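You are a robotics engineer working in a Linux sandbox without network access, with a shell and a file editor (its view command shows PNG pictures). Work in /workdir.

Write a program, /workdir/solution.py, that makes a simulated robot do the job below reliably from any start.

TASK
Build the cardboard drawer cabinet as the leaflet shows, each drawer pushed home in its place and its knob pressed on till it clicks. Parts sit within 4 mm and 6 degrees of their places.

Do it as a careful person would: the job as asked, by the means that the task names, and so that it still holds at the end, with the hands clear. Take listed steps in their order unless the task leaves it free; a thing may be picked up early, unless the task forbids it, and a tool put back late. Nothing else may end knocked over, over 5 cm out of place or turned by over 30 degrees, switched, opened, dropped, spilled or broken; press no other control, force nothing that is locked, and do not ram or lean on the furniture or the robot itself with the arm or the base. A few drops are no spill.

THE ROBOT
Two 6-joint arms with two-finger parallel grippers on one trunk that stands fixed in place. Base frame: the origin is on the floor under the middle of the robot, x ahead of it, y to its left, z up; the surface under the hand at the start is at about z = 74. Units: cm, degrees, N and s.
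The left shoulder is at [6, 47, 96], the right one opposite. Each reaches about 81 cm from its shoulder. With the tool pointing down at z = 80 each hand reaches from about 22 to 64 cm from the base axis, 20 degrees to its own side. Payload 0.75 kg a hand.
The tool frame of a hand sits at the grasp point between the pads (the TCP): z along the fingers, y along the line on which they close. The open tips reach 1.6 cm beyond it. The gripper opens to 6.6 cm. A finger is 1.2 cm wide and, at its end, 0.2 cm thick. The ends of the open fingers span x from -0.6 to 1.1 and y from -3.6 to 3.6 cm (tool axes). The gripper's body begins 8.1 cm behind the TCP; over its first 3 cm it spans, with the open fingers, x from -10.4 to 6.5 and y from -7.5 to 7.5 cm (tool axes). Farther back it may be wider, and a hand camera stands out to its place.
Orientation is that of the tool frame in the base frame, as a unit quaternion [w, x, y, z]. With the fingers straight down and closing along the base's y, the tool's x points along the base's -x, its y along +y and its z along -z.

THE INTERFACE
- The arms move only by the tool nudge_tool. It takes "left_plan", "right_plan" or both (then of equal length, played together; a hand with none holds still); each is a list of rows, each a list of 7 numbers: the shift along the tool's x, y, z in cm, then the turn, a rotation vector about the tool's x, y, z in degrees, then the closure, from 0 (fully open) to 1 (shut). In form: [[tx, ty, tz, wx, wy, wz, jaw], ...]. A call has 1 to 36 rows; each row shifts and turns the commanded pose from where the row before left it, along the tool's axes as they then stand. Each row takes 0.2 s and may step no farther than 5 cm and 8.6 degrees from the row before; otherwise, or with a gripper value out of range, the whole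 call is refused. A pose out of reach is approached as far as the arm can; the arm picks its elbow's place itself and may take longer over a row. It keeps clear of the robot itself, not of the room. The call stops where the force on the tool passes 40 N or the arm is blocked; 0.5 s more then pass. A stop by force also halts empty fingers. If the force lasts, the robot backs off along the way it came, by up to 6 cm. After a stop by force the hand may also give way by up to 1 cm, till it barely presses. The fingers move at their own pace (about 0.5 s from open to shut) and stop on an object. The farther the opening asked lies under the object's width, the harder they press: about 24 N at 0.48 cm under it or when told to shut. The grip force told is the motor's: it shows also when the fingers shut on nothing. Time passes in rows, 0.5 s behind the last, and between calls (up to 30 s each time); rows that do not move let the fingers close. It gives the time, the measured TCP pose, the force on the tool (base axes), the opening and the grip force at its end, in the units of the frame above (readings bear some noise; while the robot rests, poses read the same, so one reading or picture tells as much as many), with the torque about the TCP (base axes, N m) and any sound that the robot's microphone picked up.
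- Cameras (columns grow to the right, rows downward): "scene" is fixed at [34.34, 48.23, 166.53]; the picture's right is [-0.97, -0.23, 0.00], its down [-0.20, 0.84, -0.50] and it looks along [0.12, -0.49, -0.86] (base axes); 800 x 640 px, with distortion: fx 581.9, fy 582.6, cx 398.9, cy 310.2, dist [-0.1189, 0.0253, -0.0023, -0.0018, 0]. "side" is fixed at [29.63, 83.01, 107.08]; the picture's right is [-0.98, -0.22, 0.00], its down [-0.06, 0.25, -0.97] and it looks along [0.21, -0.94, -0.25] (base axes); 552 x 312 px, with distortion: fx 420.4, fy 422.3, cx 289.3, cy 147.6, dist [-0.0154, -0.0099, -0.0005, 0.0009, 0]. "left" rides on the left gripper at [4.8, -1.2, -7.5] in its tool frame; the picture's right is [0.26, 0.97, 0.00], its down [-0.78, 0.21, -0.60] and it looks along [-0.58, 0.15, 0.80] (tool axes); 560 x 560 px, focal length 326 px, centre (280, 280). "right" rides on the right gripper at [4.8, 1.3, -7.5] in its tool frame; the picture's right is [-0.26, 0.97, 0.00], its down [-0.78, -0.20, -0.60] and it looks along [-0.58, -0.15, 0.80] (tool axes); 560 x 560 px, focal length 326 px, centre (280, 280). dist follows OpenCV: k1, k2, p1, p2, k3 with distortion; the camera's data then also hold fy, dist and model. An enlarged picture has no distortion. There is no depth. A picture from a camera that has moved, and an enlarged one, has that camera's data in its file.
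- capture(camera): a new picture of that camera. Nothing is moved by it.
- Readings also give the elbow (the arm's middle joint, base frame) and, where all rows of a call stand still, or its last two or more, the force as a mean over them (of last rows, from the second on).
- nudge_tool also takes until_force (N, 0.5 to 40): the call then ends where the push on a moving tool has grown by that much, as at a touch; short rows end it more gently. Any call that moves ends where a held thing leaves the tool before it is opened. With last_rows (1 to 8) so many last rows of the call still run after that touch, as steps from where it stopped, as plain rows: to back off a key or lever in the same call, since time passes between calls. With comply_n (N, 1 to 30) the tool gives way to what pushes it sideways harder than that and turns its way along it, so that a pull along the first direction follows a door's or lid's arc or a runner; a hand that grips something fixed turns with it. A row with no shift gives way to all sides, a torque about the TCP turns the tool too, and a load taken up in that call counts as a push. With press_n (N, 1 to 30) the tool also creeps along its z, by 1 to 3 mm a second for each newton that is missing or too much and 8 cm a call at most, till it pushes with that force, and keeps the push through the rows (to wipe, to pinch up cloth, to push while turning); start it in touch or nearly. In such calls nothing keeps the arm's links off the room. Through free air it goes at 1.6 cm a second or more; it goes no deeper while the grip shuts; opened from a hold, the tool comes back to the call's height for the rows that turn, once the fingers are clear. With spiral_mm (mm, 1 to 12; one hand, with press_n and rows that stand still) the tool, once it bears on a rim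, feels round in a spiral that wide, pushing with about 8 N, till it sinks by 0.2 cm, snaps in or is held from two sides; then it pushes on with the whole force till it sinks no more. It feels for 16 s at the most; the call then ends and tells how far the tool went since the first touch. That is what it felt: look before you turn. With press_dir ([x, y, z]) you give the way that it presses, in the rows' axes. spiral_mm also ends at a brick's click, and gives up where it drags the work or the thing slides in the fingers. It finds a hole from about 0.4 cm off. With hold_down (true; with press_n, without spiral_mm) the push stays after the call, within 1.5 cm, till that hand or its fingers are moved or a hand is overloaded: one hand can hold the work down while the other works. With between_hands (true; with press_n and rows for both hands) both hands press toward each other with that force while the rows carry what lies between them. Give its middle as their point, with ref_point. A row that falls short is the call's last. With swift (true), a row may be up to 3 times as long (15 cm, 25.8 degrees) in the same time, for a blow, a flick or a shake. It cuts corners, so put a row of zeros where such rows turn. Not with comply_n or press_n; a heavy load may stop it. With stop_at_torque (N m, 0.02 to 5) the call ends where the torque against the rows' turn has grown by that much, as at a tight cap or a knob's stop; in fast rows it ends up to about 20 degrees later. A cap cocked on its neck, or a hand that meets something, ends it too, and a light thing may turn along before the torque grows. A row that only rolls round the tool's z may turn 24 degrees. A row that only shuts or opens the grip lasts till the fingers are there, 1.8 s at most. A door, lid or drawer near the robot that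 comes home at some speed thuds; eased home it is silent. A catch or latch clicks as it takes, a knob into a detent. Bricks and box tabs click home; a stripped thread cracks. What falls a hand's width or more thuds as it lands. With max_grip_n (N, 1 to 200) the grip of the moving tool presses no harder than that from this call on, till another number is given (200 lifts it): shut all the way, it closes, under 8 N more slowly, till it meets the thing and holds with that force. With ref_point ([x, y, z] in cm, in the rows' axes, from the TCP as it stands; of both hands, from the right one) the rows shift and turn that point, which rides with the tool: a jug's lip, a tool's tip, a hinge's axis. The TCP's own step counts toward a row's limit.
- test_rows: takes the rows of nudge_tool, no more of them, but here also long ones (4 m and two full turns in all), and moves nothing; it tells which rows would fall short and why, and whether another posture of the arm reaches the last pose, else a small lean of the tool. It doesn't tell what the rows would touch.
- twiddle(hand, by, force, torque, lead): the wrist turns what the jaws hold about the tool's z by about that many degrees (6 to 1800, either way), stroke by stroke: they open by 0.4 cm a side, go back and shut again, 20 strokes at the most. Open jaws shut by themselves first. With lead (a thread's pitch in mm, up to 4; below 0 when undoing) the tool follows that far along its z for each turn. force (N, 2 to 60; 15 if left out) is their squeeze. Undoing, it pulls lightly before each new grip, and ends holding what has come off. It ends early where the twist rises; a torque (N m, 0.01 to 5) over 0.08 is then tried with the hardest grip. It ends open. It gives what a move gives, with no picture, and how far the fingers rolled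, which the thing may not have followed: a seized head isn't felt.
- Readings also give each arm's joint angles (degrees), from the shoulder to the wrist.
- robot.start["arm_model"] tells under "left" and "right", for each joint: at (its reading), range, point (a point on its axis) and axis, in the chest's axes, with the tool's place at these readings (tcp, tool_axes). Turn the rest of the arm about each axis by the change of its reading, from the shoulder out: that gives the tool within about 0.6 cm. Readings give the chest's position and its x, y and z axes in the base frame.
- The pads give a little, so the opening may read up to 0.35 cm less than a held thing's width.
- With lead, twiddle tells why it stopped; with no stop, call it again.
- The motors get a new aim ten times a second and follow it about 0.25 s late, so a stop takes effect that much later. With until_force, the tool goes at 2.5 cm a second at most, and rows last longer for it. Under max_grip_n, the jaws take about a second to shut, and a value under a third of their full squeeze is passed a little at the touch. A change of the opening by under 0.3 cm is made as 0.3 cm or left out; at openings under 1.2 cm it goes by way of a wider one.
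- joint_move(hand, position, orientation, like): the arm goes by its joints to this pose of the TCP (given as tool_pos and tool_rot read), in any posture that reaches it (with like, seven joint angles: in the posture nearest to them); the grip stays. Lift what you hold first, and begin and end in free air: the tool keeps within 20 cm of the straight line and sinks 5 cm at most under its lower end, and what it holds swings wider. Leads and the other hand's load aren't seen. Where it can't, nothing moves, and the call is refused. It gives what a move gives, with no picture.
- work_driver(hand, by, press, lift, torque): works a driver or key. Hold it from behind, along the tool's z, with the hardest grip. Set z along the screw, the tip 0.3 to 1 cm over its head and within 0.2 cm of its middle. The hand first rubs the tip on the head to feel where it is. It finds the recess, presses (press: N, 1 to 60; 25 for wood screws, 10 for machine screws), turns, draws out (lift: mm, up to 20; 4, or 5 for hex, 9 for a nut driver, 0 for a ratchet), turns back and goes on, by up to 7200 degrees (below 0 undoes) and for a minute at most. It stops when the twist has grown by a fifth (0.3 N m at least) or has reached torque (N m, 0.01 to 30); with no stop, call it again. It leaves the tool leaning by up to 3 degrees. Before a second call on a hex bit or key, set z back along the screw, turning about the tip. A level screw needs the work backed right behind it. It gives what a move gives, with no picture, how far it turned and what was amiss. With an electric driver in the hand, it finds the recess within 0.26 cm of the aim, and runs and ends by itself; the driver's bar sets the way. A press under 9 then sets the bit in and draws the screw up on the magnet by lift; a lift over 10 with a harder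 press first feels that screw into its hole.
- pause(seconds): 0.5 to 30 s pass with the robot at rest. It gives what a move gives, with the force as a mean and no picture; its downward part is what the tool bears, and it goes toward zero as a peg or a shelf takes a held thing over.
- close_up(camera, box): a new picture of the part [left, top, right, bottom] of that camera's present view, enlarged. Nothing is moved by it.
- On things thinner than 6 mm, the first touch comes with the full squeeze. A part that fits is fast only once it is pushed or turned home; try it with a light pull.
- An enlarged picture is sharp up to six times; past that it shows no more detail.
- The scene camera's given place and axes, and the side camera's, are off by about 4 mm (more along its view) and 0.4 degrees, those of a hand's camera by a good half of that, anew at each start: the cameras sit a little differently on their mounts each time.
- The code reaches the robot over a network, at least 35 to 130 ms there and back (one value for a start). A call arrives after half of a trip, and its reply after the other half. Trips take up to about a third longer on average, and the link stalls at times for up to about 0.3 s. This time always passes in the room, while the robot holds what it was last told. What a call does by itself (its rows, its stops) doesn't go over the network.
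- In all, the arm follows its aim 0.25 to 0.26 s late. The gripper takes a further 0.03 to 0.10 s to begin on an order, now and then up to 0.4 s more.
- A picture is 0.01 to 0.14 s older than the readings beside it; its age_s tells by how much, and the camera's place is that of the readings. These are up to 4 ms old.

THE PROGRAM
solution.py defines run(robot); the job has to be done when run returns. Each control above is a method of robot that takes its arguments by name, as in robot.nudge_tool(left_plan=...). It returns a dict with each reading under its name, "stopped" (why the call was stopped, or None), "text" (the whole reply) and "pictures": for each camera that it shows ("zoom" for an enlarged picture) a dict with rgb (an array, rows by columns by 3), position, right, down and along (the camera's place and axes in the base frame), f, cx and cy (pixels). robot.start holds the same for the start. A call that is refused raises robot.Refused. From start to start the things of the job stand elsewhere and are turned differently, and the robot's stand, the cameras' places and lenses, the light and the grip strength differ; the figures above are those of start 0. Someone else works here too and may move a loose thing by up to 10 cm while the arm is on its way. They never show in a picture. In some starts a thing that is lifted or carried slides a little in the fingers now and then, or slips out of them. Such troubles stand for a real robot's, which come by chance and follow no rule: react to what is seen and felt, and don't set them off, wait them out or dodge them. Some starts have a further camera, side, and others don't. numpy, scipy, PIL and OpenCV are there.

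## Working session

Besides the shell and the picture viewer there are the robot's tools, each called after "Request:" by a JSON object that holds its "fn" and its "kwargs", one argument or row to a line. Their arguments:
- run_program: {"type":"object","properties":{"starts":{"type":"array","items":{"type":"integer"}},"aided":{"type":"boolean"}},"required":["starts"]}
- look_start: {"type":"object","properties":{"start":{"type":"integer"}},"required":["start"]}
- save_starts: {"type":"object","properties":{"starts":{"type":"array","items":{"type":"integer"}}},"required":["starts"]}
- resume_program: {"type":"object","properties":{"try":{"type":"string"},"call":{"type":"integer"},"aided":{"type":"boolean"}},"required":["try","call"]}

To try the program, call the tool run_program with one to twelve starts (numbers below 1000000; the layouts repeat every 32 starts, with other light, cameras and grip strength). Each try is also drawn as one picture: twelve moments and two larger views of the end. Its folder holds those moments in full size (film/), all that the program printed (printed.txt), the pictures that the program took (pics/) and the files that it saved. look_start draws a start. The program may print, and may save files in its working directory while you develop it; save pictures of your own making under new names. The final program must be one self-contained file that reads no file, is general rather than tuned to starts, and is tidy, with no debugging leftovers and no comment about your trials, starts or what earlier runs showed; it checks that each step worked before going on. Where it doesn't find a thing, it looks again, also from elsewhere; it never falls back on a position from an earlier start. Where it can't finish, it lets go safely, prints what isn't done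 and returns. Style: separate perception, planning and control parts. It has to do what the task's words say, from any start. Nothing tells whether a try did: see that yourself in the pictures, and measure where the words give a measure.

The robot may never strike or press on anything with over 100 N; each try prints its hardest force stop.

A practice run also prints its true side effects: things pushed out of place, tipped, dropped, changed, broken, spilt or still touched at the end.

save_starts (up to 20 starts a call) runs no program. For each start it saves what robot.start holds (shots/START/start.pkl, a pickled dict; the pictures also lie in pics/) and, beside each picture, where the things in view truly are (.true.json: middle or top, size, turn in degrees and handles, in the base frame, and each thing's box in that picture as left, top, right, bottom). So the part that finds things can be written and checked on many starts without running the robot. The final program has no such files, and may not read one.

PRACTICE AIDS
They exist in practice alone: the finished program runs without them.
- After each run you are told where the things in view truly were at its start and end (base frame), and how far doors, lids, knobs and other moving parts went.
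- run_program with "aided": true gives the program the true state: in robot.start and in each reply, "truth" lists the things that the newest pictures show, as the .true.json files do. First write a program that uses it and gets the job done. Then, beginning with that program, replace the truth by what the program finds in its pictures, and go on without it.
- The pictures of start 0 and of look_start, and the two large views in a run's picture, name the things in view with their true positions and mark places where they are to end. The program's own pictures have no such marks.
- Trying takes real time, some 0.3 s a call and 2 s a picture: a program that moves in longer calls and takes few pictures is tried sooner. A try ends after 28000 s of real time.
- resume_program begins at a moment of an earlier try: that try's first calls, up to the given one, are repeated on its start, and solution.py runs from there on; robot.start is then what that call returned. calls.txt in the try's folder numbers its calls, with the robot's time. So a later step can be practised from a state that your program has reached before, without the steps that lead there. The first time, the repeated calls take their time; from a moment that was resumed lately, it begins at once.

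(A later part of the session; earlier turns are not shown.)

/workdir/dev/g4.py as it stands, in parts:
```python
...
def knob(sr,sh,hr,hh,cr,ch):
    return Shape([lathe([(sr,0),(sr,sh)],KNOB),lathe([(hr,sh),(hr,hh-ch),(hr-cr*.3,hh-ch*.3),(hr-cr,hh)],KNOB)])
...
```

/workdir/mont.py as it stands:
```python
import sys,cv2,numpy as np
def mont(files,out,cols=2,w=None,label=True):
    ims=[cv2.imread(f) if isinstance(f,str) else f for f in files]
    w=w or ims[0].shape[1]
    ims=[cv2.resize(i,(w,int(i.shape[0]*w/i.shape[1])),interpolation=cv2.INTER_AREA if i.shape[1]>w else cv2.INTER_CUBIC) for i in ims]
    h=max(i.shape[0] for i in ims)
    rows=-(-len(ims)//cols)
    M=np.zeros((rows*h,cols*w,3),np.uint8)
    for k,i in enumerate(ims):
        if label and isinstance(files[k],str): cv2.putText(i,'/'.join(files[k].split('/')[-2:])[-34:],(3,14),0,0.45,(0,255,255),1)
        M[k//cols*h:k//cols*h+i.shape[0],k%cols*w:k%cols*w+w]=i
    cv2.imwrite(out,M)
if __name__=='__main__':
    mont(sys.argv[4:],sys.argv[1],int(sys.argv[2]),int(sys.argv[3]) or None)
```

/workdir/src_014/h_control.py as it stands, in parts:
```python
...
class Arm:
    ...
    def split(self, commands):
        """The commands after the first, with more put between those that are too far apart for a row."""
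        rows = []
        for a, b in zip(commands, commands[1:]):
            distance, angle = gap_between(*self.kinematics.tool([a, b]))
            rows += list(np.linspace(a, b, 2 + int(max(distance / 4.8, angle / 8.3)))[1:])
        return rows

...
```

```bash
cd /workdir; cat src/g2_site.py; grep -n "class Table" -A75 src/e_search.py
```

```text
from g_planner import *  # dev

# =============================================================================
# Planning, part 3: where on the table to build
# =============================================================================


def awkwardness(site):
    """How far a site is from lying between the arms with the cabinet's front toward the robot, where they push straight."""
    turned = (heading(site[:3, 0]) + 92 + 180) % 360 - 180
    return ((site[0, 3] - 50) / 3.5) ** 2 + ((site[1, 3] + 5) / 6) ** 2 + (turned / 10) ** 2


def first_holds(world):
    """For the parts that are hard to pass on, and each hand: the grasps by which it can take them up."""
    things = [thing for thing in world.loose() if thing.kind in (BACK, DECK, ROOF)]
    return {(thing.kind, hand): [stroke.grasp for stroke in picks(hand, thing.kind, thing.pose, world.obstacles([thing]), world.table)]
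            for thing in things for hand in world.hands.values()}


def rehearse(world, site, holds, limit):
    """The strain of fitting the parts with the plinth at the site, as long as it stays under the limit."""
    total = awkwardness(site)
    waiting = [thing for thing in world.things if thing is not world.plinth]
    for n in sorted(range(len(LEAFLET)), key=lambda n: LEAFLET[n].kind not in DRAWERS.values()):
        if total > limit:
            break
        place, later = LEAFLET[n], [other.kind for other in LEAFLET[n + 1 :]]
        obstacles = [(PLINTH.shape, site)] + [(other.kind.shape, site @ other.host_pose @ other.pose) for other in LEAFLET[:n]]
        obstacles += [(thing.kind.shape, thing.pose) for thing in waiting if thing.kind in later]
        hands = sorted(world.hands.values(), key=lambda hand: (hand.side == "left") != (place.kind in (WALL, BACK, ROOF)))
        direct = [(hand, holds[place.kind, hand], 0.0) for hand in hands if holds.get((place.kind, hand))]
        cost = math.inf
        for hand, grasps, extra in direct + [(hand, None, 6.0 if direct else 3.0 * (hand is hands[1])) for hand in hands]:
            if cost > extra + 1:
                stroke = next(fittings(hand, place, site @ place.host_pose, obstacles, world.table, grasps), None)
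                cost = cost if stroke is None else min(cost, stroke.cost + extra)
        total += cost
    return total if total <= limit else math.inf


def sites(world):
    """Distinct poses of the plinth on bare table, the least awkward first."""
    table = world.table
    table.uncover(PLINTH.shape, world.plinth.pose)
    room = table.room_at(world.obstacles([world.plinth]))
    ranked, distinct = [], []
    for x, y, yaw in itertools.product(np.arange(44, 59, 2.0), np.arange(-18, 9, 1.0), range(230, 311, 5)):
        T = flat_pose(x, y, TABLE_TOP, yaw)
        margin = room[table.index(apply(T, PLINTH.points))].min()
        if margin > 0.6:
            ranked.append((awkwardness(T) + max(2.5 - margin, 0), T))
    for _, T in sorted(ranked, key=lambda entry: entry[0]):
        if len(distinct) < 40 and not any(distance < 2.5 and angle < 8 for distance, angle in (gap_between(T, other) for other in distinct)):
            distinct.append(T)
    return distinct


def lifting_cost(world, T):
    obstacles = world.obstacles([world.plinth])
    return min((stroke.cost for hand in world.hands.values() for stroke in itertools.islice(picks(hand, PLINTH, T, obstacles, world.table), 1)), default=20.0)


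def choose_tow(world):
    """For a plinth that lies too far off to be lifted: a stroke to one of its slots, and where to slide it. Else None."""
    plinth, table, obstacles = world.plinth, world.table, world.obstacles([world.plinth])
    lowest, best = lifting_cost(world, plinth.pose) - 1.0, None
    if lowest < 3.5:
        return None
    table.uncover(PLINTH.shape, plinth.pose)
    room = table.room_at(obstacles)
    strokes = [stroke for hand in world.hands.values() for stroke in itertools.islice(picks(hand, PLINTH, plinth.pose, obstacles, table, TOWS), 4)]
    for length, way in itertools.product((3, 6, 9), map(direction, range(90, 271, 15))):
        T = lifted(plinth.pose, length * way)
        if all(np.mean(room[table.index(apply(plinth.pose, PLINTH.points) + share * length * way)] > 0.7) > 0.99 for share in (0.6, 1)):
            lifting = lifting_cost(world, T) + 0.1 * length
            for stroke in strokes:
                cost = lifting + 0.05 * stroke.cost + 0.2 * abs(np.cross((plinth.pose @ stroke.grasp.pose @ pose(FINGERTIP) - plinth.pose)[:3, 3], way)[2])
                if cost < lowest and next(picks(stroke.hand, PLINTH, T, obstacles, table, [stroke.grasp]), None):
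                    lowest, best = cost, (stroke, T)
    return best


def choose_site(world, planner):
    """Where the cabinet is the easiest to build, of the places that the plinth can get to; None if there is none."""
    plinth, holds, candidates = world.plinth, first_holds(world), sites(world)
    best, lowest = plinth.pose, rehearse(world, plinth.pose, holds, 150) - 3 if plinth.loose else math.inf
    for steps, tried, enough in ((1, 12, 0), (3, 3, 30), (1, 40, 45), (3, 12, 60)):
        for T in candidates[:tried] if lowest > enough else ():
            cost = rehearse(world, T, holds, min(lowest, 150))
            route = planner.route_to_rest(plinth, T, most=steps) if cost < lowest else None
            cost += math.inf if route is None else sum(2 + 0.3 * step.cost for step in route[1:])
            best, lowest = (T, cost) if cost < lowest else (best, lowest)
    return best if lowest < math.inf else None
12:class Table:
13-    """A map of where the table's top is known to be bare."""
14-
15-    CELL, CORNER, SIZE = 0.5, np.array([10.0, -80.0]), (140, 300)
16-
17-    def __init__(self):
18-        self.cells = np.moveaxis(np.indices(self.SIZE), 0, -1) * self.CELL + self.CORNER
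19-        self.bare = np.zeros(self.SIZE, bool)
20-        self.right = -60.0
21-
22-    def take(self, views):
23-        """Marks what the views show of the table's own colour."""
24-        for view in views:
25-            points = apply(inverse(view.pose), np.pad(self.cells, ((0, 0), (0, 0), (0, 1)), constant_values=TABLE_TOP))
26-            pixels = view.project(points).astype(np.float32)
27-            seen = is_teal(cv2.remap(view.level(0), pixels, None, cv2.INTER_LINEAR)) & view.inside(pixels) & (points[..., 2] > 5)
28-            self.bare |= ndimage.binary_opening(seen, iterations=2)
29-        self.right = min(self.right, self.cells[0, self.bare.sum(0) > 20, 1].min(initial=0))
30-
31-    def clip(self, area):
32-        """The part of an area that lies over the table, as far as that has been seen."""
33-        xs, ys = self.cells[self.bare.sum(1) > 20, 0, 0], self.cells[0, self.bare.sum(0) > 8, 1]
34-        return np.clip(area, (xs[0] - 1, ys[0] - 1), (xs[-1] + 1, ys[-1] + 1)) if len(xs) and len(ys) else area
35-
36-    def uncover(self, shape, T):
37-        """Takes the table to be bare under a part that rests on it, and in the shade along its sides."""
38-        under = self.footprint(shape, T)
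39-        self.bare |= ndimage.binary_dilation(under, iterations=5) & ndimage.binary_closing(self.bare | under, iterations=4)
40-
41-    def index(self, points):
42-        return tuple(np.clip(np.rint((points[..., :2] - self.CORNER) / self.CELL).astype(int), 0, np.array(self.SIZE) - 1).T)
43-
44-    def is_bare(self, points):
45-        return self.bare[self.index(points)]
46-
47-    def footprint(self, shape, T):
48-        mask = np.zeros(self.SIZE, np.uint8)
49-        cv2.fillConvexPoly(mask, cv2.convexHull(np.column_stack(self.index(apply(T, shape.vertices))[::-1]).astype(np.int32)), 1)
50-        return mask > 0
51-
52-    def room_at(self, obstacles):
53-        """For each cell how far it is from anything but bare table."""
54-        free = self.bare.copy()
55-        for shape, T in obstacles:
56-            free &= ~self.footprint(shape, T)
57-        return ndimage.distance_transform_edt(free) * self.CELL
58-
59-    def free_spots(self, room, radius):
60-        """A few spots within reach that are well apart, the roomiest first."""
61-        good = (room > radius) & (self.cells[..., 0] < 62) & (np.abs(self.cells[..., 1]) < 55)
62-        spots = []
63-        for spot in self.cells[good][np.argsort(-room[good], kind="stable")]:
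64-            if all(np.linalg.norm(spot - other) > 6 for other in spots):
65-                spots.append(spot)
66-        return spots[:14]
67-
68-
69-GOOD_SUPPORT, GOOD_COLOUR, FEWEST_POINTS = 0.3, 0.3, 20
70-
71-
72-def colour_miss(seen, paints):
73-    """How deep in shade a paint would be to look as bright as the seen tone, and by how many spreads its hue then differs."""
74-    shade = np.log(paints.mean(-1) / np.maximum(np.exp(seen[..., 0]) - 12, 4))
75-    wanted = shaded(paints, shade)[..., 1:]
76-    scatter = 0.05 + 0.04 * shade.clip(0, 1) + 0.07 * np.linalg.norm(wanted, axis=-1)
77-    return shade, np.linalg.norm(seen[..., 1:] - wanted, axis=-1) / scatter, scatter
78-
79-
80-def likeness(seen, paints):
81-    """From 0 to 1, how well tones agree with paints in any light or shade. Deep shade between brown parts makes any of them browner."""
82-    shade, miss, _ = colour_miss(seen, paints)
83-    browned = (shade > 1.2) & (paints[..., 0] > 1.2 * paints[..., 2]) & (seen[..., 1:] > tone(paints)[..., 1:]).all(-1)
84-    bell = np.exp(-0.5 * ((miss / 1.8) ** 2 + (np.minimum(shade + 0.45, 0) / 0.25) ** 2 + (np.maximum(shade - 1.9, 0) / 0.4) ** 2))
85-    return np.maximum(bell, 0.6 * browned)
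86-
87-
```

```bash
cd /workdir; R=runs/031_start7; grep "found roof" $R/log.txt; sed -n '/== roof/,$p' $R/log.txt | grep -v "surprise\|BELIEF\|settle" | sed 's/wall\[[^;]*; //g' | awk '/^   #/{if($3!~/roof/)next} {print}' | cut -c1-150 | head -64
```

```text
  found roof [35.6 18.9 75.9] margin 3
== roof t=617 call=476 real=1459
  route pick l w1.34 tilt40 c0.8 | fit l w1.34 tilt39 c0.8 0.1s
 pick roof  t=617 call=476 real=1460
   #234 left roof s0.82 n270 c0.86 ok [ 0.31 -0.25 -0.08] [-1.6 -0.3  0.4]
   #235 left roof s0.74 n266 c0.78 ok [ 0.07 -0.06 -0.02] [-0.5  0.2  0.3]
  close_on left roof  t=629 call=483 real=1473
    shut 1.29 of 1.34 off [-0.11  0.   -0.02]
   #236 left roof(held) s0.60 n210 c0.71 ok [0.11 0.02 0.01] [-0.4 -0.6  0.2]
 tell_direction left t=632 call=486 real=1479
   #237 left roof(held) s0.52 n206 c0.77 ok [-0.   -0.01 -0.03] [-0.1  0.3 -0.3]
   #238 scene roof(held) s0.27 n404 c0.66 NO [ 0.14 -0.08  0.02] [ 0.3  0.4 -0. ]
   #238 scene roof(held) s0.28 n399 c0.66 NO [0.51 0.09 0.38] [ 1.2  1.1 -0.8]
   #237 left roof(held) s0.52 n205 c0.76 ok [-0.   -0.01 -0.03] [-0.1  0.3 -0.3]
   #238 scene roof(held) s0.26 n401 c0.66 NO [ 0.12 -0.08  0.  ] [0.3 0.3 0. ]
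   #237 left roof(held) s0.52 n205 c0.76 ok [-0.   -0.01 -0.03] [-0.1  0.3 -0.3]
   #238 scene roof(held) s0.26 n401 c0.66 NO [ 0.12 -0.08  0.  ] [0.3 0.3 0. ]
   #237 left roof(held) s0.52 n206 c0.76 ok [-0. -0. -0.] [ 0. -0. -0.]
  route fit l w1.34 tilt39 c0.8 0.1s
 fit roof roof  t=641 call=490 real=1496
  post_watcher  roof  t=648 call=491 real=1503
    watcher ['right', 'left'] [ 45. -24. 110.]
   #239 right roof(held) s0.55 n484 c0.80 ok [0.13 0.08 0.16] [0.3 0.5 0.1]
   #240 left roof(held) s0.51 n211 c0.66 ok [-0.03 -0.01  0.01] [-0.2 -0.5 -0.1]
   #241 scene roof(held) s0.66 n197 c0.88 ok [-0.01 -0.04 -0.01] [ 0.  -0.2 -0.1]
   #242 side roof(held) s0.54 n179 c0.71 ok [ 0.   -0.   -0.01] [ 0.6 -0.1 -0. ]
   #243 right roof(held) s0.56 n394 c0.87 ok [0.05 0.   0.04] [-0.2  0.2  0.1]
   #244 left roof(held) s0.51 n220 c0.67 ok [-0.   -0.01 -0.01] [-0.1 -0.2 -0. ]
   advance from [ 0.08 -0.09  1.35  0.  ] call=502
   #245 right roof(held) s0.56 n389 c0.86 ok [-0.01 -0.01  0.02] [-0.1  0.5 -0.1]
   #246 left roof(held) s0.51 n221 c0.65 ok [ 0.01  0.   -0.01] [-0.  -0.2 -0. ]
   #247 scene roof(held) s0.47 n224 c0.93 ok [-0.03 -0.06 -0.03] [ 0.  -0.1 -0.1]
   advanced to [0.09 0.02 0.65 0.  ] turn [ 0.1 -0.1 -0.2] short 0.69 asked [ 0.   -0.04  0.15]
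   advance from [0.09 0.02 0.65 0.  ] call=506
   #248 right roof(held) s0.57 n380 c0.82 ok [ 0.    0.02 -0.01] [0.  0.8 0.1]
   #249 left roof(held) s0.51 n223 c0.69 ok [-0.01 -0.   -0.  ] [ 0.2 -0.2 -0.1]
   #250 scene roof(held) s0.46 n225 c0.89 ok [-0.01 -0.04 -0.01] [ 0.1  0.  -0.1]
   advanced to [0.1  0.18 0.58 0.  ] turn [ 1.1 -0.1 -0.6] short 0.68 asked [-0.06 -0.08 -0.05]
   advance from [0.1  0.18 0.58 0.  ] call=510
   #251 right roof(held) s0.57 n382 c0.86 ok [-0.05  0.08  0.05] [0.5 1.2 0.1]
   #252 left roof(held) s0.50 n223 c0.69 ok [-0.01  0.   -0.03] [ 0.2 -0.1 -0.2]
   #253 scene roof(held) s0.45 n226 c0.94 ok [-0.01 -0.06  0.  ] [ 0.1 -0.1 -0. ]
   advanced to [-0.09  0.14  0.58  0.  ] turn [ 1.9 -0.  -0.6] short 0.73 asked [-0.12 -0.21 -0.25]
   #254 right roof(held) s0.52 n417 c0.86 ok [-0.01  0.01  0.  ] [-0.1  0.   0.2]
   #255 left roof(held) s0.48 n220 c0.69 ok [ 0.02 -0.   -0.01] [ 0.  -0.1 -0.1]
   #256 right roof(held) s0.53 n388 c0.85 ok [ 0.03  0.   -0.01] [-0.2 -0.1  0.2]
   #257 left roof(held) s0.48 n225 c0.69 ok [-0.02 -0.01  0.  ] [ 0.  0. -0.]
   advance from [0.03 0.28 1.26 0.  ] call=525
   #258 right roof(held) s0.51 n378 c0.85 ok [ 0.04 -0.04  0.02] [-0.3  0.1  0.1]
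   #259 left roof(held) s0.51 n223 c0.67 ok [-0.04  0.01 -0.01] [ 0.  -0.1  0. ]
   #260 scene roof(held) s0.47 n224 c0.92 ok [ 0.01 -0.02  0.01] [ 0.1  0.1 -0.2]
   advanced to [0.26 0.47 0.84 0.  ] turn [ 0.4 -0.4  0.3] short 0.95 asked [0.   0.23 0.15]
   advance from [0.26 0.47 0.84 0.  ] call=529
   #261 right roof(held) s0.55 n384 c0.86 ok [-0.04  0.01  0.01] [-0.7  1.  -0.1]
   #262 left roof(held) s0.54 n222 c0.71 ok [-0.   -0.01 -0.01] [-0.1 -0.2 -0. ]
   #263 scene roof(held) s0.45 n221 c0.93 ok [ 0.   -0.01 -0.  ] [ 0.1  0.  -0.1]
   advanced to [0.14 0.25 0.71 0.  ] turn [-0.3 -0.1  0.2] short 0.75 asked [-0.16  0.08 -0.05]
   advance from [0.14 0.25 0.71 0.  ] call=533
   #264 right roof(held) s0.56 n383 c0.86 ok [-0.03 -0.02  0.01] [-0.7  1.6  0.2]
   #265 left roof(held) s0.58 n219 c0.72 ok [-0.01  0.    0.  ] [-0.1 -0.1 -0.2]
   #266 scene roof(held) s0.48 n221 c0.91 ok [-0.   -0.02 -0.01] [ 0.1 -0.  -0. ]
   advanced to [-0.02  0.26  0.71  0.  ] turn [-0.3 -0.   0.6] short 0.75 asked [-0.24  0.06 -0.25]
   #267 right roof(held) s0.57 n389 c0.86 ok [-0.01  0.02 -0.01] [ 0.   0.  -0.1]
   #268 left roof(held) s0.59 n218 c0.74 ok [ 0.01 -0.01  0.01] [-0.1 -0.2 -0. ]
   #269 right roof(held) s0.54 n396 c0.85 ok [ 0.03  0.02 -0.01] [-0.1 -0.1 -0. ]
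```

```bash
cd /workdir; R=runs/031_start7; python mont.py v/m.png 3 600 $R/o/238.jpg $R/o/239.jpg $R/o/242.jpg; ls $R/m | grep -i roof | head -12; for s in 0 3 5 12 14 15 16 17 19 20; do echo "-- $s $(grep 'found roof' runs/031_start$s/log.txt)"; sed -n '/tell_direction/,/route/p' runs/031_start$s/log.txt | grep "scene roof" | cut -c1-60 | head -3; done
```

```text
009_roof_11.pkl
010_roof_20.pkl
011_roof_23.pkl
088_roof_124.pkl
089_roof_128.pkl
134_roof_173.pkl
135_roof_177.pkl
155_roof_206.pkl
156_roof_210.pkl
234_roof_306.pkl
235_roof_307.pkl
236_roof_308.pkl
-- 0   found roof [40.8 24.4 76. ] margin 2
   #235 scene roof(held) s0.45 n454 c0.72 ok [ 0.23  0.04 -0
   #235 scene roof(held) s0.44 n454 c0.72 ok [ 0.15  0.09 -0
   #235 scene roof(held) s0.44 n454 c0.72 ok [-0.03  0.01 -0
-- 3   found roof [35.4 24.7 75.4] margin 2
   #221 scene roof(held) s0.43 n475 c0.62 ok [-0.    0.05 -0
-- 5   found roof [33.5 16.7 76.2] margin 2
   #230 scene roof(held) s0.41 n474 c0.69 ok [-0.02 -0.01 -0
-- 12   found roof [39.3 24.7 76.8] margin 2
   #274 scene roof(held) s0.37 n402 c0.72 ok [ 0.06 -0.07 -0
   #274 scene roof(held) s0.43 n385 c0.74 ok [ 0.12  0.03 -0
-- 14   found roof [36.2 26.5 76.1] margin 1
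   #216 scene roof(held) s0.35 n396 c0.79 ok [-0.16  0.03 -0
-- 15   found roof [37.7 27.8 76.4] margin 0
   #248 scene roof(held) s0.34 n413 c0.78 ok [-0.01 -0.03 -0
-- 16   found roof [34.8 24.6 75.2] margin 1
   #240 scene roof(held) s0.38 n476 c0.52 ok [ 0.12 -0.04 -0
   #240 scene roof(held) s0.42 n476 c0.65 ok [ 0.08  0.02 -0
-- 17   found roof [36.3 20.7 76.1] margin 3
   #239 scene roof(held) s0.46 n481 c0.71 ok [ 0.04 -0.05 -0
-- 19   found roof [33.1 18.8 76. ] margin 2
   #235 scene roof(held) s0.47 n478 c0.67 ok [ 0.11  0.03 -0
-- 20   found roof [35.3 34.6 76.5] margin 0
   #237 scene roof(held) s0.38 n461 c0.64 ok [ 0.12 -0.06  0
   #237 scene roof(held) s0.48 n451 c0.76 ok [ 0.12  0.04 -0
```

View /workdir/v/m.png

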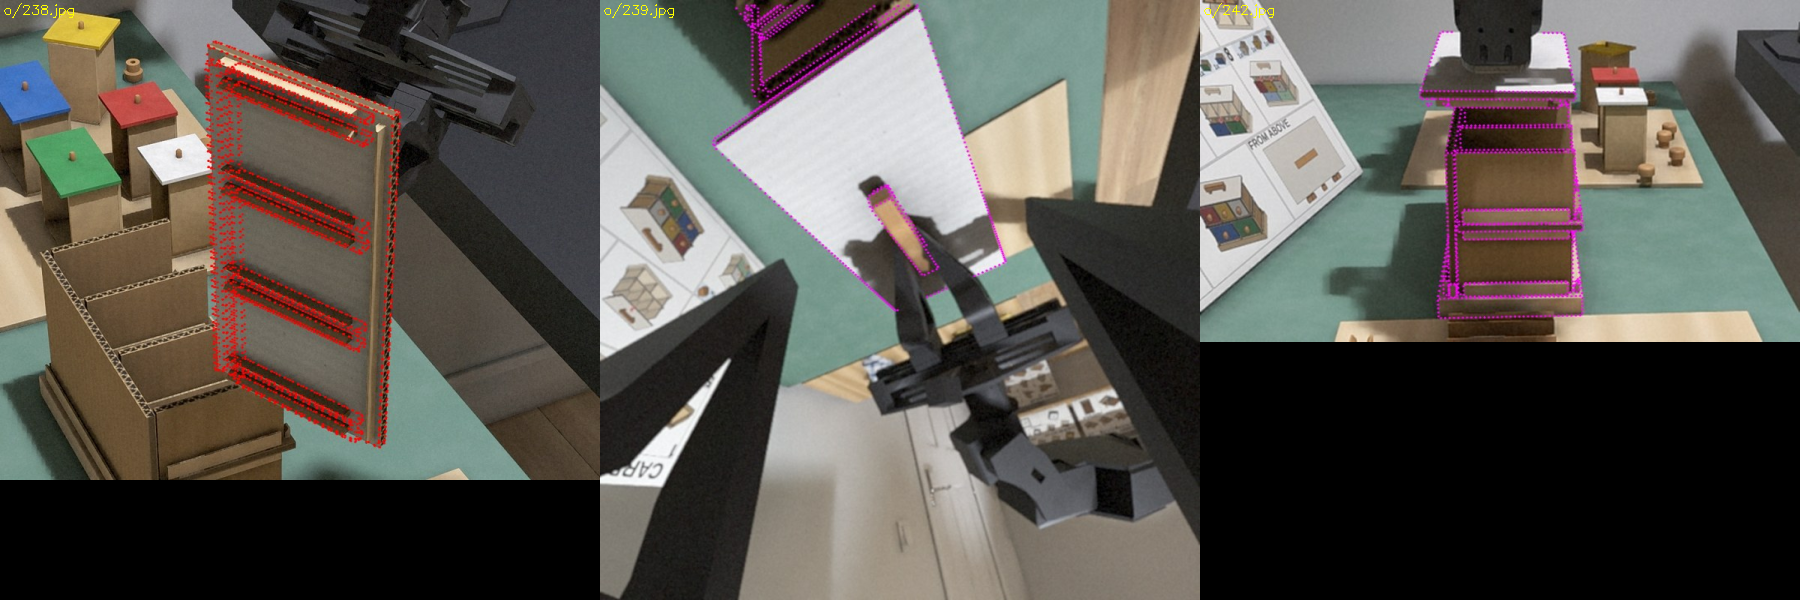

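```bash
cd /workdir; for a in "12 red" "15 yellow"; do set -- $a; R=runs/031_start$1; grep -E "^==|TRUTH|BELIEF|SETBACK" $R/log.txt | sed -n "/== $2 drawer/,\$p" | python -c "
import sys,re
c='$2'
for l in sys.stdin:
    if l.startswith('=='): print(); print(l.split(' t=')[0],re.search(r'call=\d+',l).group(0),end=' ')
    elif 'SETBACK' in l: print('!!',end=' ')
    else: print(' '.join(re.findall(c+r'\[[^\]]*\](?: y-?\d+)?|roof\[[^\]]*\]',l)),end=' | ')
"; done
```

```text
== red drawer call=781 roof[-0.1 -0.  14.8] red[-6.4 -4.1 10.8] y1 | roof[-0.11 -0.06  0.02] red[-0.09 -3.02  0.03] | 
== push red drawer home call=833 roof[-0.1 -0.  14.8] red[-6.3 -1.1 10.8] y0 | roof[-0.09 -0.02 -0.  ] red[ 0.05 -0.08  0.12] | 
== yellow drawer call=861 roof[-0.1 -0.  14.8] red[-6.3 -1.1 10.8] y0 | roof[-0.08 -0.04  0.03] red[ 0.05 -0.09  0.13] | 
== push yellow drawer home call=924 roof[ 0.   0.  14.8] red[-6.3 -1.1 10.8] y0 | roof[-0.14 -0.05  0.03] red[ 0.05 -0.09  0.13] | 
== white drawer call=950 roof[-0.1 -0.  14.8] red[-6.3 -1.1 10.8] y0 | roof[-0.06 -0.06  0.03] red[ 0.05 -0.09  0.13] | 
== push white drawer home call=1002 roof[ 0.   0.  14.8] red[-6.3 -1.1 10.8] y0 | roof[-0.05 -0.01  0.02] red[ 0.05 -0.09  0.13] | 
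== blue knob call=1032 roof[-0.1 -0.  14.8] red[-6.3 -1.1 10.8] y0 | roof[-0.07 -0.05  0.05] red[ 0.05 -0.09  0.13] | 
== green knob call=1084 roof[-0.1 -0.1 14.8] red[-6.3 -1.2 10.8] y0 | roof[-0.04 -0.1   0.02] red[ 0.05 -0.09  0.13] | 
== red knob call=1133 roof[-0.1 -0.  14.8] red[-6.3 -1.1 10.8] y0 | roof[-0.11  0.04  0.04] red[-0.01 -0.18  0.12] | 
== yellow knob call=1188 !! roof[-0.1 -0.  14.8] red[-6.3 -1.1 10.8] y0 | roof[-0.12  0.03  0.03] red[-0.   -0.18  0.12] | 
== yellow knob call=1204 roof[-0.2  0.1 14.8] red[-6.4 -1.1 10.8] y0 | roof[-0.16  0.53  0.04] red[ 0.   -0.18  0.12] | 
== white knob call=1273 roof[-0.3  0.1 14.8] red[-6.4 -1.1 10.8] y0 | roof[-0.2   0.4   0.05] red[ 0.   -0.18  0.12] | 
== straighten cabinet call=1329 roof[-0.3 -0.  14.8] red[-6.5 -1.3 10.8] y1 | roof[-0.16 -0.01 -0.04] red[ 0.   -0.18  0.12] | 
== check cabinet call=1357 roof[-0.3 -0.  14.8] red[-6.5 -1.3 10.8] y1 | roof[-0.21 -0.03 -0.03] red[-0.06 -0.27  0.09] | 
== push red drawer home call=1369 roof[-0.3 -0.  14.8] red[-6.5 -1.3 10.8] y0 | roof[-0.22 -0.04 -0.04] red[-0.11 -0.27  0.09] | 
== push red drawer home call=1402 roof[-0.2 -0.  14.8] red[-6.6 -1.1 10.8] y0 | roof[-0.25  0.04 -0.03] red[-0.17 -0.09  0.08] | 
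== push yellow drawer home call=1436 roof[-0.2 -0.  14.8] red[-6.6 -1.1 10.8] y0 | roof[-0.31  0.03  0.01] red[-0.17 -0.09  0.09] | 
== straighten cabinet call=1466 roof[-0.1 -0.  14.8] red[-6.6 -1.3 10.8] y1 | roof[-0.04 -0.02 -0.03] red[-0.17 -0.09  0.09] | 
== check cabinet call=1488 roof[-0.1 -0.  14.8] red[-6.6 -1.3 10.8] y1 | roof[-0.04 -0.01 -0.04] red[-0.09 -0.24  0.06] | 
== push red drawer home call=1500 roof[-0.1 -0.  14.8] red[-6.6 -1.3 10.8] y1 | roof[-0.1  -0.05 -0.02] red[-0.17 -0.22  0.06] | 
== push red drawer home call=1534 roof[-0.1 -0.  14.8] red[-6.6 -1.3 10.8] y1 | roof[-0.11 -0.05 -0.  ] red[-0.13 -0.22  0.07] | 
== push red drawer home call=1566 roof[-0.3 -0.  14.8] red[-6.4 -1.5 10.8] y-2 | roof[-0.32 -0.   -0.02] red[ 0.02 -0.45  0.04] | 
== push yellow drawer home call=1593 roof[-0.3  0.1 14.8] red[-6.4 -1.5 10.8] y-2 | roof[-0.32  0.08 -0.02] red[-0.03 -0.46  0.07] | 
== straighten cabinet call=1625 roof[ 0.  -0.1 15. ] red[-6.4 -1.5 10.8] y-2 | roof[ 0.08 -0.09  0.11] red[-0.03 -0.46  0.07] | 
== check cabinet call=1650 roof[ 0.  -0.1 15. ] red[-6.4 -1.5 10.8] y-2 | roof[ 0.08 -0.08  0.11] red[-0.08 -0.47  0.04] | 
== push white drawer home call=1662 roof[ 0.  -0.1 15. ] red[-6.4 -1.5 10.8] y-2 | roof[ 0.01 -0.03  0.1 ] red[-0.08 -0.46  0.04] | 
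== push yellow drawer home call=1693 roof[ 0.  -0.1 15. ] red[-6.4 -1.5 10.8] y-2 | roof[-0.01 -0.06  0.15] red[-0.08 -0.46  0.04] | 
== push yellow drawer home call=1723 roof[ 0.  0. 15.] red[-6.4 -1.5 10.8] y-2 | roof[-0.04 -0.04  0.18] red[-0.08 -0.46  0.04] | 
== check cabinet call=1754 roof[ 0.  0. 15.] red[-6.4 -1.5 10.8] y-2 | roof[ 0.03 -0.    0.13] red[-0.08 -0.42  0.03] | 
== yellow drawer call=978 !! roof[-0.1  0.1 14.8] | roof[-0.1   0.1  -0.02] | 
== yellow drawer call=981 roof[-0.1  0.1 14.8] yellow[-0.1 -3.8 10.8] y0 | roof[-0.12  0.17 -0.  ] yellow[-0.03 -2.86  0.03] | 
== push yellow drawer home call=1041 roof[-0.1  0.1 14.8] yellow[-0.  -1.1 10.8] y-1 | roof[-0.11  0.17 -0.  ] yellow[ 0.07 -0.06  0.06] | 
== white drawer call=1073 roof[-0.1  0.1 14.8] yellow[-0.  -1.1 10.8] y-1 | roof[-0.13  0.15  0.02] yellow[ 0.06 -0.06  0.06] | 
== push white drawer home call=1120 roof[-0.1  0.1 14.8] yellow[-0.  -1.  10.8] y-1 | roof[-0.1   0.15  0.02] yellow[ 0.06 -0.06  0.06] | 
== blue knob call=1146 !! roof[-0.1  0.1 14.8] yellow[-0.  -1.  10.8] y-1 | roof[-0.08  0.14  0.01] yellow[ 0.06 -0.06  0.06] | 
== blue knob call=1165 roof[-0.2  0.1 14.8] yellow[-0.1 -1.1 10.8] y-1 | roof[-0.12  0.11  0.03] yellow[ 0.06 -0.06  0.06] | 
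== green knob call=1231 !! roof[-0.2  0.1 14.8] yellow[-0.1 -1.1 10.8] y-1 | roof[-0.14  0.15  0.03] yellow[ 0.06 -0.06  0.06] | 
== green knob call=1256 roof[-0.3  0.1 14.8] yellow[-0.1 -1.  10.8] y0 | roof[-0.19  0.12  0.02] yellow[ 0.06 -0.06  0.06] | 
== red knob call=1321 roof[ 0.   0.4 14.8] yellow[-0.1 -0.9 10.8] y0 | roof[-0.09  0.35  0.03] yellow[ 0.06 -0.06  0.06] | 
== yellow knob call=1409 roof[ 0.1  1.  14.8] yellow[-0.1 -0.5 10.8] y-1 | roof[0.13 0.93 0.03] yellow[-0.1  -0.1   0.04] | 
== straighten cabinet for white knob call=1536 roof[ 0.1  0.  14.8] yellow[-0.1 -1.1 10.8] y0 | roof[0.11 0.   0.01] yellow[-0.1  -0.1   0.04] | 
== white knob call=1565 roof[ 0.1  0.2 14.8] yellow[-0.  -1.  10.8] y0 | roof[0.04 0.25 0.05] yellow[-0.1  -0.1   0.04] | 
== push white drawer home call=1625 roof[ 0.1  0.2 14.8] yellow[-0.  -1.  10.8] y0 | roof[0.01 0.24 0.04] yellow[-0.1  -0.1   0.04] | 
== check cabinet call=1644 roof[ 0.1  0.2 14.8] yellow[-0.  -1.  10.8] y0 | roof[0.04 0.23 0.02] yellow[ 0.01 -0.26  0.06] | 
== push red drawer home call=1656 roof[-0.2  0.2 14.8] yellow[-0.  -1.  10.8] y0 | roof[-0.25  0.24  0.02] yellow[ 0.01 -0.25  0.06] | 
== push red drawer home call=1689 roof[-0.2  0.2 14.8] yellow[-0.  -1.  10.8] y0 | roof[-0.29  0.23  0.02] yellow[ 0.01 -0.25  0.06] | 
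== push yellow drawer home call=1713 roof[-0.2  0.2 14.8] yellow[-0.1 -1.  10.8] y-1 | roof[-0.28  0.24  0.03] yellow[-0.03 -0.25  0.12] | 
== push yellow drawer home call=1746 roof[-0.2  0.2 14.8] yellow[-0.1 -1.  10.8] y-1 | roof[-0.27  0.24  0.02] yellow[ 0.01 -0.26  0.1 ] | 
== push yellow drawer home call=1774 roof[-0.2  0.2 14.8] yellow[-0.1 -1.  10.8] y-1 | roof[-0.28  0.24  0.03] yellow[-0.03 -0.23  0.08] | 
== push yellow drawer home call=1805 roof[-0.2  0.2 14.8] yellow[-0.  -1.2 10.8] y-2 | roof[-0.27  0.24  0.03] yellow[ 0.02 -0.42  0.09] | 
== push yellow drawer home call=1834 roof[-0.2  0.2 14.8] yellow[-0.  -0.9 10.8] y-1 | roof[-0.27  0.24  0.04] yellow[ 0.07 -0.11  0.1 ] | 
== straighten cabinet call=1855 roof[ 0.2 -0.1 14.8] yellow[-0.  -1.4 10.8] y0 | roof[ 0.13 -0.13  0.02] yellow[ 0.06 -0.11  0.1 ] | 
== check cabinet call=1892 roof[ 0.2 -0.1 14.8] yellow[-0.  -1.4 10.8] y0 | roof[ 0.15 -0.15  0.01] yellow[-0.07 -0.35  0.1 ] | 
== push red drawer home call=1904 roof[ 0.2  0.  14.8] yellow[-0.  -1.4 10.8] y0 | roof[0.11 0.01 0.01] yellow[-0.08 -0.34  0.1 ] | 
== push white drawer home call=1928 roof[ 0.2  0.  14.8] yellow[-0.  -1.4 10.8] y0 | roof[0.1  0.01 0.01] yellow[-0.08 -0.34  0.1 ] | 
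== check cabinet call=1962 roof[ 0.2  0.  14.8] yellow[-0.  -1.4 10.8] y0 | roof[0.16 0.   0.01] yellow[-0.02 -0.34  0.09] | 
```

```bash
cd /workdir; cat > dev/kn2.py <<'E'
import sys,re,glob
for d in sys.argv[1:]:
    cur=None; out=[]
    for l in open('runs/%s/log.txt'%d):
        if l.startswith('=='):
            m=re.match(r'== (\w+) knob',l); cur=m.group(1) if m else None
            if cur: out.append('\n  '+cur[:3])
        elif cur:
            if 'route fit' in l: out.append(re.search(r'fit (\w) w\S+ (tilt\d+ c\S+)',l).group(1)+re.search(r'fit (\w) w\S+ (tilt\d+ c\S+)',l).group(2)[4:])
            if 'advanced to' in l:
                v=[float(x) for x in re.search(r'\[(.*?)\]',l).group(1).split()]; out.append('(%.2f %.2f %.2f)'%tuple(v[:3]))
            if 'snap' in l: out.append('SNAP')
            if 'SETBACK' in l: out.append('!!'+l[11:].split(' t=')[0][-22:])
    print(d,' '.join(out))
E
python dev/kn2.py 031_start{0,3,5,12,14,15,17,19,20} | cut -c1-330
```

```text
031_start0 
  blu r64 c1.4F (-0.04 -0.39 0.03) SNAP 
  gre r64 c1.9F (0.10 -0.60 -0.06) (-0.01 -0.55 -0.12) SNAP 
  red r74 c2.0 (-0.35 -0.61 0.13) (-0.33 -0.58 0.38) (-0.20 -0.62 0.31) (-0.07 -0.65 -0.18) (-0.18 -0.64 -0.08) (0.07 -0.64 0.28) (-0.03 -0.59 -0.06) (-0.08 -0.59 0.20) !!knob racks the cabinet 
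  red l60 c1.4 (0.10 -0.61 0.21) (-0.01 -0.57 -0.04) SNAP 
  yel r76 c0.9 (-0.03 -0.57 0.10) SNAP 
  whi r76 c0.8 (-0.04 -0.50 0.15) SNAP
031_start3 
  blu r54 c1.1 (-0.04 -0.59 -0.04) (-0.01 -0.36 -0.03) SNAP 
  gre r60 c1.7 (-0.04 -0.58 -0.07) SNAP 
  red r76 c1.4 (0.02 -0.49 0.10) SNAP 
  yel r77 c0.7 (-0.02 -0.28 0.00) SNAP 
  whi !!ot lie as it seemed to 
  whi r74 c0.7 (0.05 -0.36 0.01) SNAP
031_start5 
  blu r44 c1.4 (0.02 -0.40 0.16) SNAP 
  gre r50 c1.5 !!ot go in as it is held 
  gre r58 c1.6 (-0.13 -0.77 -0.04) (0.03 -0.60 -0.03) (0.04 -0.61 0.08) (0.02 -0.57 -0.07) (0.02 -0.57 -0.09) (0.25 -0.79 0.07) (0.04 -0.67 -0.18) (-0.27 -0.80 0.35) (0.03 -0.53 0.02) !!he knob does not go in 
  gre r61 c4.5 !!ot go in as it is held 
  gre r50 c1.6 !!right arm finds no way 
  gre r50 c4.6 !!right arm finds no way 
  gre r50 c7.6 !!right arm finds no way
031_start12 
  blu r52 c1.8 (0.04 -0.21 0.05) SNAP 
  gre r46 c1.7 (0.03 -0.57 -0.09) SNAP 
  red r77 c1.3 (0.03 -0.49 0.08) SNAP 
  yel r78 c1.1 !!ot go in as it is held 
  yel r74 c0.8 (0.03 -0.35 0.05) SNAP 
  whi r80 c1.5 (0.01 -0.42 0.04) SNAP
031_start14 
  blu r52 c1.4 (0.06 -0.64 -0.10) (-0.10 -0.59 -0.12) (0.01 -0.53 -0.01) SNAP 
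  gre r60 c1.4 (0.03 -0.33 0.02) SNAP 
  red r78 c1.7 (0.22 -0.51 0.24) SNAP 
  yel r75 c1.1 (-0.19 -0.72 0.18) (-0.03 -0.59 -0.04) (0.02 -0.25 0.06) SNAP 
  whi r73 c1.3 (0.01 -0.47 -0.06) SNAP
031_start15 
  blu r64 c1.6 !!ot go in as it is held 
  blu l64 c1.4F (0.03 -0.47 -0.05) SNAP 
  gre r45 c2.5 !!ot go in as it is held 
  gre r43 c1.7 (-0.07 -0.56 0.15) SNAP 
  red r77 c1.5 (-0.26 -0.71 0.06) (-0.03 -0.37 0.02) SNAP 
  yel r77 c1.4 (0.11 -0.59 -0.03) (-0.02 -0.59 -0.06) (-0.23 -0.72 0.12) (0.08 -0.40 0.10) SNAP 
  whi r76 c1.4F (0.03 -0.30 0.00) SNAP
031_start17 
  blu r61 c1.5 (0.01 -0.65 -0.11) (0.04 -0.33 0.13) SNAP 
  gre r64 c1.5F (0.08 -0.34 -0.08) SNAP 
  red r78 c1.1F (0.01 -0.52 -0.12) SNAP 
  yel r78 c1.0F (0.01 -0.28 -0.09) SNAP 
  whi r79 c1.6 !!ot go in as it is held 
  whi r77 c1.0F (-0.03 -0.50 -0.03) SNAP
031_start19 
  blu r65 c1.7F (-0.04 -0.50 0.15) SNAP 
  gre r65 c1.3F (-0.02 -0.33 0.13) SNAP 
  red r76 c1.2F (0.03 -0.47 0.03) SNAP 
  yel r77 c1.1F (-0.07 -0.58 0.05) SNAP 
  whi r75 c1.2 (0.05 -0.50 0.01) SNAP
031_start20 
  blu r62 c1.7 (-0.06 -0.50 -0.02) SNAP 
  gre r61 c2.1 (-0.04 -0.65 0.12) (-0.08 -0.70 -0.14) (0.03 -0.44 0.00) SNAP 
  red r76 c1.3 (0.05 -0.41 0.07) SNAP 
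  yel r75 c1.5 (0.04 -0.35 0.08) SNAP 
  whi r77 c1.2F (-0.06 -0.53 -0.01) SNAP
```

```bash
cd /workdir; for a in "17 white" "12 yellow" "15 blue"; do set -- $a; R=runs/031_start$1; sed -n "/== $2 knob/,/SETBACK/p" $R/log.txt | sed '/SETBACK/q' | grep -v "surprise\|settle" | awk '/^   #/{if($3!~/knob/)next} {print}' | cut -c1-130 | tail -n +5| head -24; done
```

```text
   #576 right knob s0.80 n68 c0.90 ok [-0.05  0.16  0.18] [-0.3 -0.2  0.1]
  close_on right knob  t=1690 call=1274 real=3778
    shut 1.63 of 1.72 off [ 0.08 -0.   -0.08]
   #577 right knob(held) s0.45 n217 c0.77 ok [-0.11  0.21  0.36] [-2.3  1.8 -0.5]
  route fit r w1.72 tilt79 c1.6 0.4s
 fit knob white knob  t=1693 call=1277 real=3785
  post_watcher  knob  t=1699 call=1278 real=3794
    watcher ['left', 'right'] [ 35.   2. 103.]
   #578 left knob(held) s0.65 n100 c0.75 ok [-0.15  0.32  0.19] [ 0.3  1.5 -0.4]
   #579 right knob(held) s0.64 n83 c0.84 ok [-0.1   0.15  0.15] [-0.1  0.2 -0. ]
   #580 scene knob(held) s0.56 n87 c0.82 ok [-0.04  0.05  0.04] [-0.1 -0.9  0.1]
   #581 side knob(held) s0.68 n42 c0.85 ok [-0.02 -0.   -0.04] [-0.5 -0.2 -0. ]
!! SETBACK the knob does not go in as it is held t=1701 call=1283
   #582 right knob s0.60 n59 c0.94 ok [ 0.28 -0.19  0.33] [-3.6 -2.1  1. ]
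   #582 right knob s0.79 n48 c0.93 ok [-0.2   0.11  0.52] [-0.1 -0.   4.1]
   #583 right knob s0.57 n67 c0.95 ok [-0.   -0.14  0.24] [ 0.3 -0.2  1. ]
   #583 right knob s0.79 n69 c0.94 ok [0.09 0.08 0.41] [-2.8 -1.   0.6]
  close_on right knob  t=1755 call=1195 real=3937
    shut 1.62 of 1.72 off [0.13 0.   0.01]
   #584 right knob(held) s0.45 n204 c0.89 ok [-0.02  0.16  0.12] [3.4 2.7 0. ]
  route fit r w1.72 tilt78 c1.1 0.5s
 fit knob yellow knob  t=1758 call=1198 real=3944
  post_watcher  knob  t=1765 call=1199 real=3953
    watcher ['left', 'right'] [ 33.  12. 104.]
   #585 left knob(held) s0.66 n61 c0.76 ok [ 0.12 -0.25  0.03] [ 4.1 -0.3  0.1]
   #586 right knob(held) s0.56 n74 c0.73 ok [ 0.   -0.03  0.12] [ 0.6  0.3 -0.3]
   #587 scene knob(held) s0.00 n0 c0.00 -- [0. 0. 0.] [0. 0. 0.]
   #588 side knob(held) s0.68 n38 c0.82 ok [ 0.02 -0.02 -0.02] [ 1.2 -0.1 -0.1]
!! SETBACK the knob does not go in as it is held t=1768 call=1204
   #582 right knob s0.90 n50 c0.75 ok [-0.15  0.31  0.54] [ 1.   0.4 -0.6]
   #583 right knob s0.92 n50 c0.78 ok [-0.1   0.07  0.56] [0.7 0.4 0.5]
  close_on right knob  t=1562 call=1155 real=3611
    shut 1.64 of 1.72 off [ 0.12 -0.    0.06]
   #584 right knob(held) s0.67 n180 c0.80 ok [-0.07 -0.    0.51] [-3.  -1.9 -0.2]
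  route fit r w1.72 tilt64 c1.6 0.3s
 fit knob blue knob  t=1565 call=1158 real=3616
  post_watcher  knob  t=1578 call=1160 real=3635
    watcher ['left', 'right'] [46. 19. 97.]
   #585 left knob(held) s0.51 n93 c0.77 ok [-0.07  0.02  0.06] [-1.2 -1.2  0. ]
   #586 right knob(held) s0.53 n65 c0.88 ok [-0.02 -0.04  0.36] [-0.3 -0.3 -0.2]
   #587 scene knob(held) s0.58 n32 c0.77 ok [-0.03 -0.06 -0.01] [ 0.1  0.7 -0. ]
   #588 side knob(held) s0.00 n0 c0.00 -- [ 0. -0.  0.] [0. 0. 0.]
!! SETBACK the knob does not go in as it is held t=1583 call=1165
```

```bash
cd /workdir; cat > dev/kn3.py <<'E'
import sys,re,glob
for d in sys.argv[1:]:
    cur=None; out=[]; st=0
    for l in open('runs/%s/log.txt'%d):
        if l.startswith(' pick knob'): st=1; out.append('\n '); last=None
        elif st:
            m=re.match(r'   #(\d+) (\w+) knob(\(held\))?.* (ok) \[(.*?)\]',l)
            if m and m.group(1)!=last and m.group(2) in('left','right'): last=m.group(1); v=[float(x) for x in m.group(5).split()]; out.append('%s%s%.2f'%(m.group(2)[0],'H' if m.group(3) else '',v[2]))
            if 'route fit' in l: out.append('|')
            if 'SETBACK' in l: out.append('!!'); st=0
            if 'advance from' in l or len(out)-max(i for i,x in enumerate(out) if x=='\n ')>9: st=0
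    print(d,' '.join(out))
E
python dev/kn3.py 031_start{0,3,12,15,17,19} | cut -c1-200; R=runs/031_start17; python mont.py v/m.png 4 450 $R/o/576.jpg $R/o/577.jpg $R/o/578.jpg $R/o/579.jpg
```

```text
031_start0 
  r0.46 r0.49 rH0.32 | lH0.08 rH0.32 lH0.04 rH0.32 
  r0.28 r0.21 rH0.08 | lH-0.19 rH0.34 lH0.04 rH0.33 
  r0.37 r0.18 rH0.30 | lH-0.03 rH0.18 lH-0.12 rH0.13 lH-0.02 
  r0.15 r-0.16 rH0.06 rH-0.01 lH0.94 lH0.56 lH0.35 rH-0.65 | 
  r0.27 r0.19 rH0.24 | lH0.05 rH0.22 lH0.08 rH0.19 
  r0.38 r0.29 rH0.19 | lH0.08 rH0.12 lH0.06 rH0.17 lH0.01
031_start3 
  r0.42 r0.22 rH0.21 | lH0.17 rH0.09 lH0.09 rH0.11 
  r0.50 r0.51 rH0.38 | lH0.08 rH0.31 lH-0.02 rH0.28 
  r0.22 r0.12 rH0.08 | lH-0.07 rH0.13 lH-0.01 rH0.17 
  r0.37 r0.20 rH0.20 | lH0.53 rH0.10 lH0.02 rH0.10 
  r0.59 r0.63 !! 
  r0.54 r0.41 rH0.26 | lH0.13 rH0.09 lH0.08 rH0.15 lH0.10
031_start12 
  r-0.03 r-0.04 rH-0.05 | lH0.08 rH0.02 lH0.09 rH0.02 
  r0.21 r0.11 rH0.06 | lH-0.01 rH0.02 lH-0.01 rH0.04 
  r0.66 r0.26 rH0.26 | lH-0.11 rH0.15 lH0.01 rH0.17 
  r0.33 r0.24 rH0.12 | lH0.03 rH0.12 !! 
  r0.64 r0.55 rH0.34 | lH0.02 rH0.14 lH0.07 rH0.14 
  r0.66 r0.07 rH0.36 | lH0.06 rH0.26 lH0.01 rH0.24 lH0.06
031_start15 
  r0.54 r0.56 rH0.51 | lH0.06 rH0.36 !! 
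  l0.38 l0.42 lH0.32 | rH0.14 lH0.37 rH0.07 lH0.38 rH0.11 
  r0.20 r0.18 rH0.24 | lH0.10 rH0.04 !! 
  r0.07 r0.12 rH0.13 | lH0.07 rH0.02 lH-0.05 rH0.05 
  r0.13 r0.18 rH0.44 | lH0.15 rH0.07 lH-0.02 rH0.13 
  r0.42 r0.36 rH0.36 | lH0.02 rH0.39 lH-0.00 rH0.41 lH-0.00 
  r0.48 r0.44 rH0.28 | lH-0.24 rH0.52 lH-0.00 rH0.36 lH0.07
031_start17 
  r0.00 r0.34 rH0.20 | lH-0.02 rH0.34 lH-0.01 rH0.35 lH-0.00 
  r0.37 r0.10 rH0.28 | lH0.03 rH0.35 lH0.14 rH0.34 
  r0.82 r0.43 rH0.48 | lH0.04 rH0.44 lH0.01 rH0.41 
  r0.64 r0.43 rH0.37 | lH-0.00 rH0.44 lH-0.03 rH0.37 
  r0.34 r0.18 rH0.36 | lH0.19 rH0.15 !! 
  r0.71 r0.50 rH0.35 | lH-0.25 rH-0.00 lH0.09 rH0.36 lH0.06
031_start19 
  r0.34 r0.32 rH-0.03 | lH-0.22 rH0.33 lH-0.09 rH0.43 lH0.01 
  r0.28 r0.29 rH0.20 | lH0.00 rH0.39 lH0.11 rH0.25 lH0.13 
  r0.37 r0.18 rH0.20 | lH-0.35 rH0.02 lH0.22 rH0.01 lH0.23 
  r0.42 r0.22 rH0.09 | lH-0.16 rH0.22 lH0.03 rH0.32 
  r0.73 r0.42 rH0.27 | lH-0.06 rH0.11 lH0.07 rH0.15 lH0.04
```

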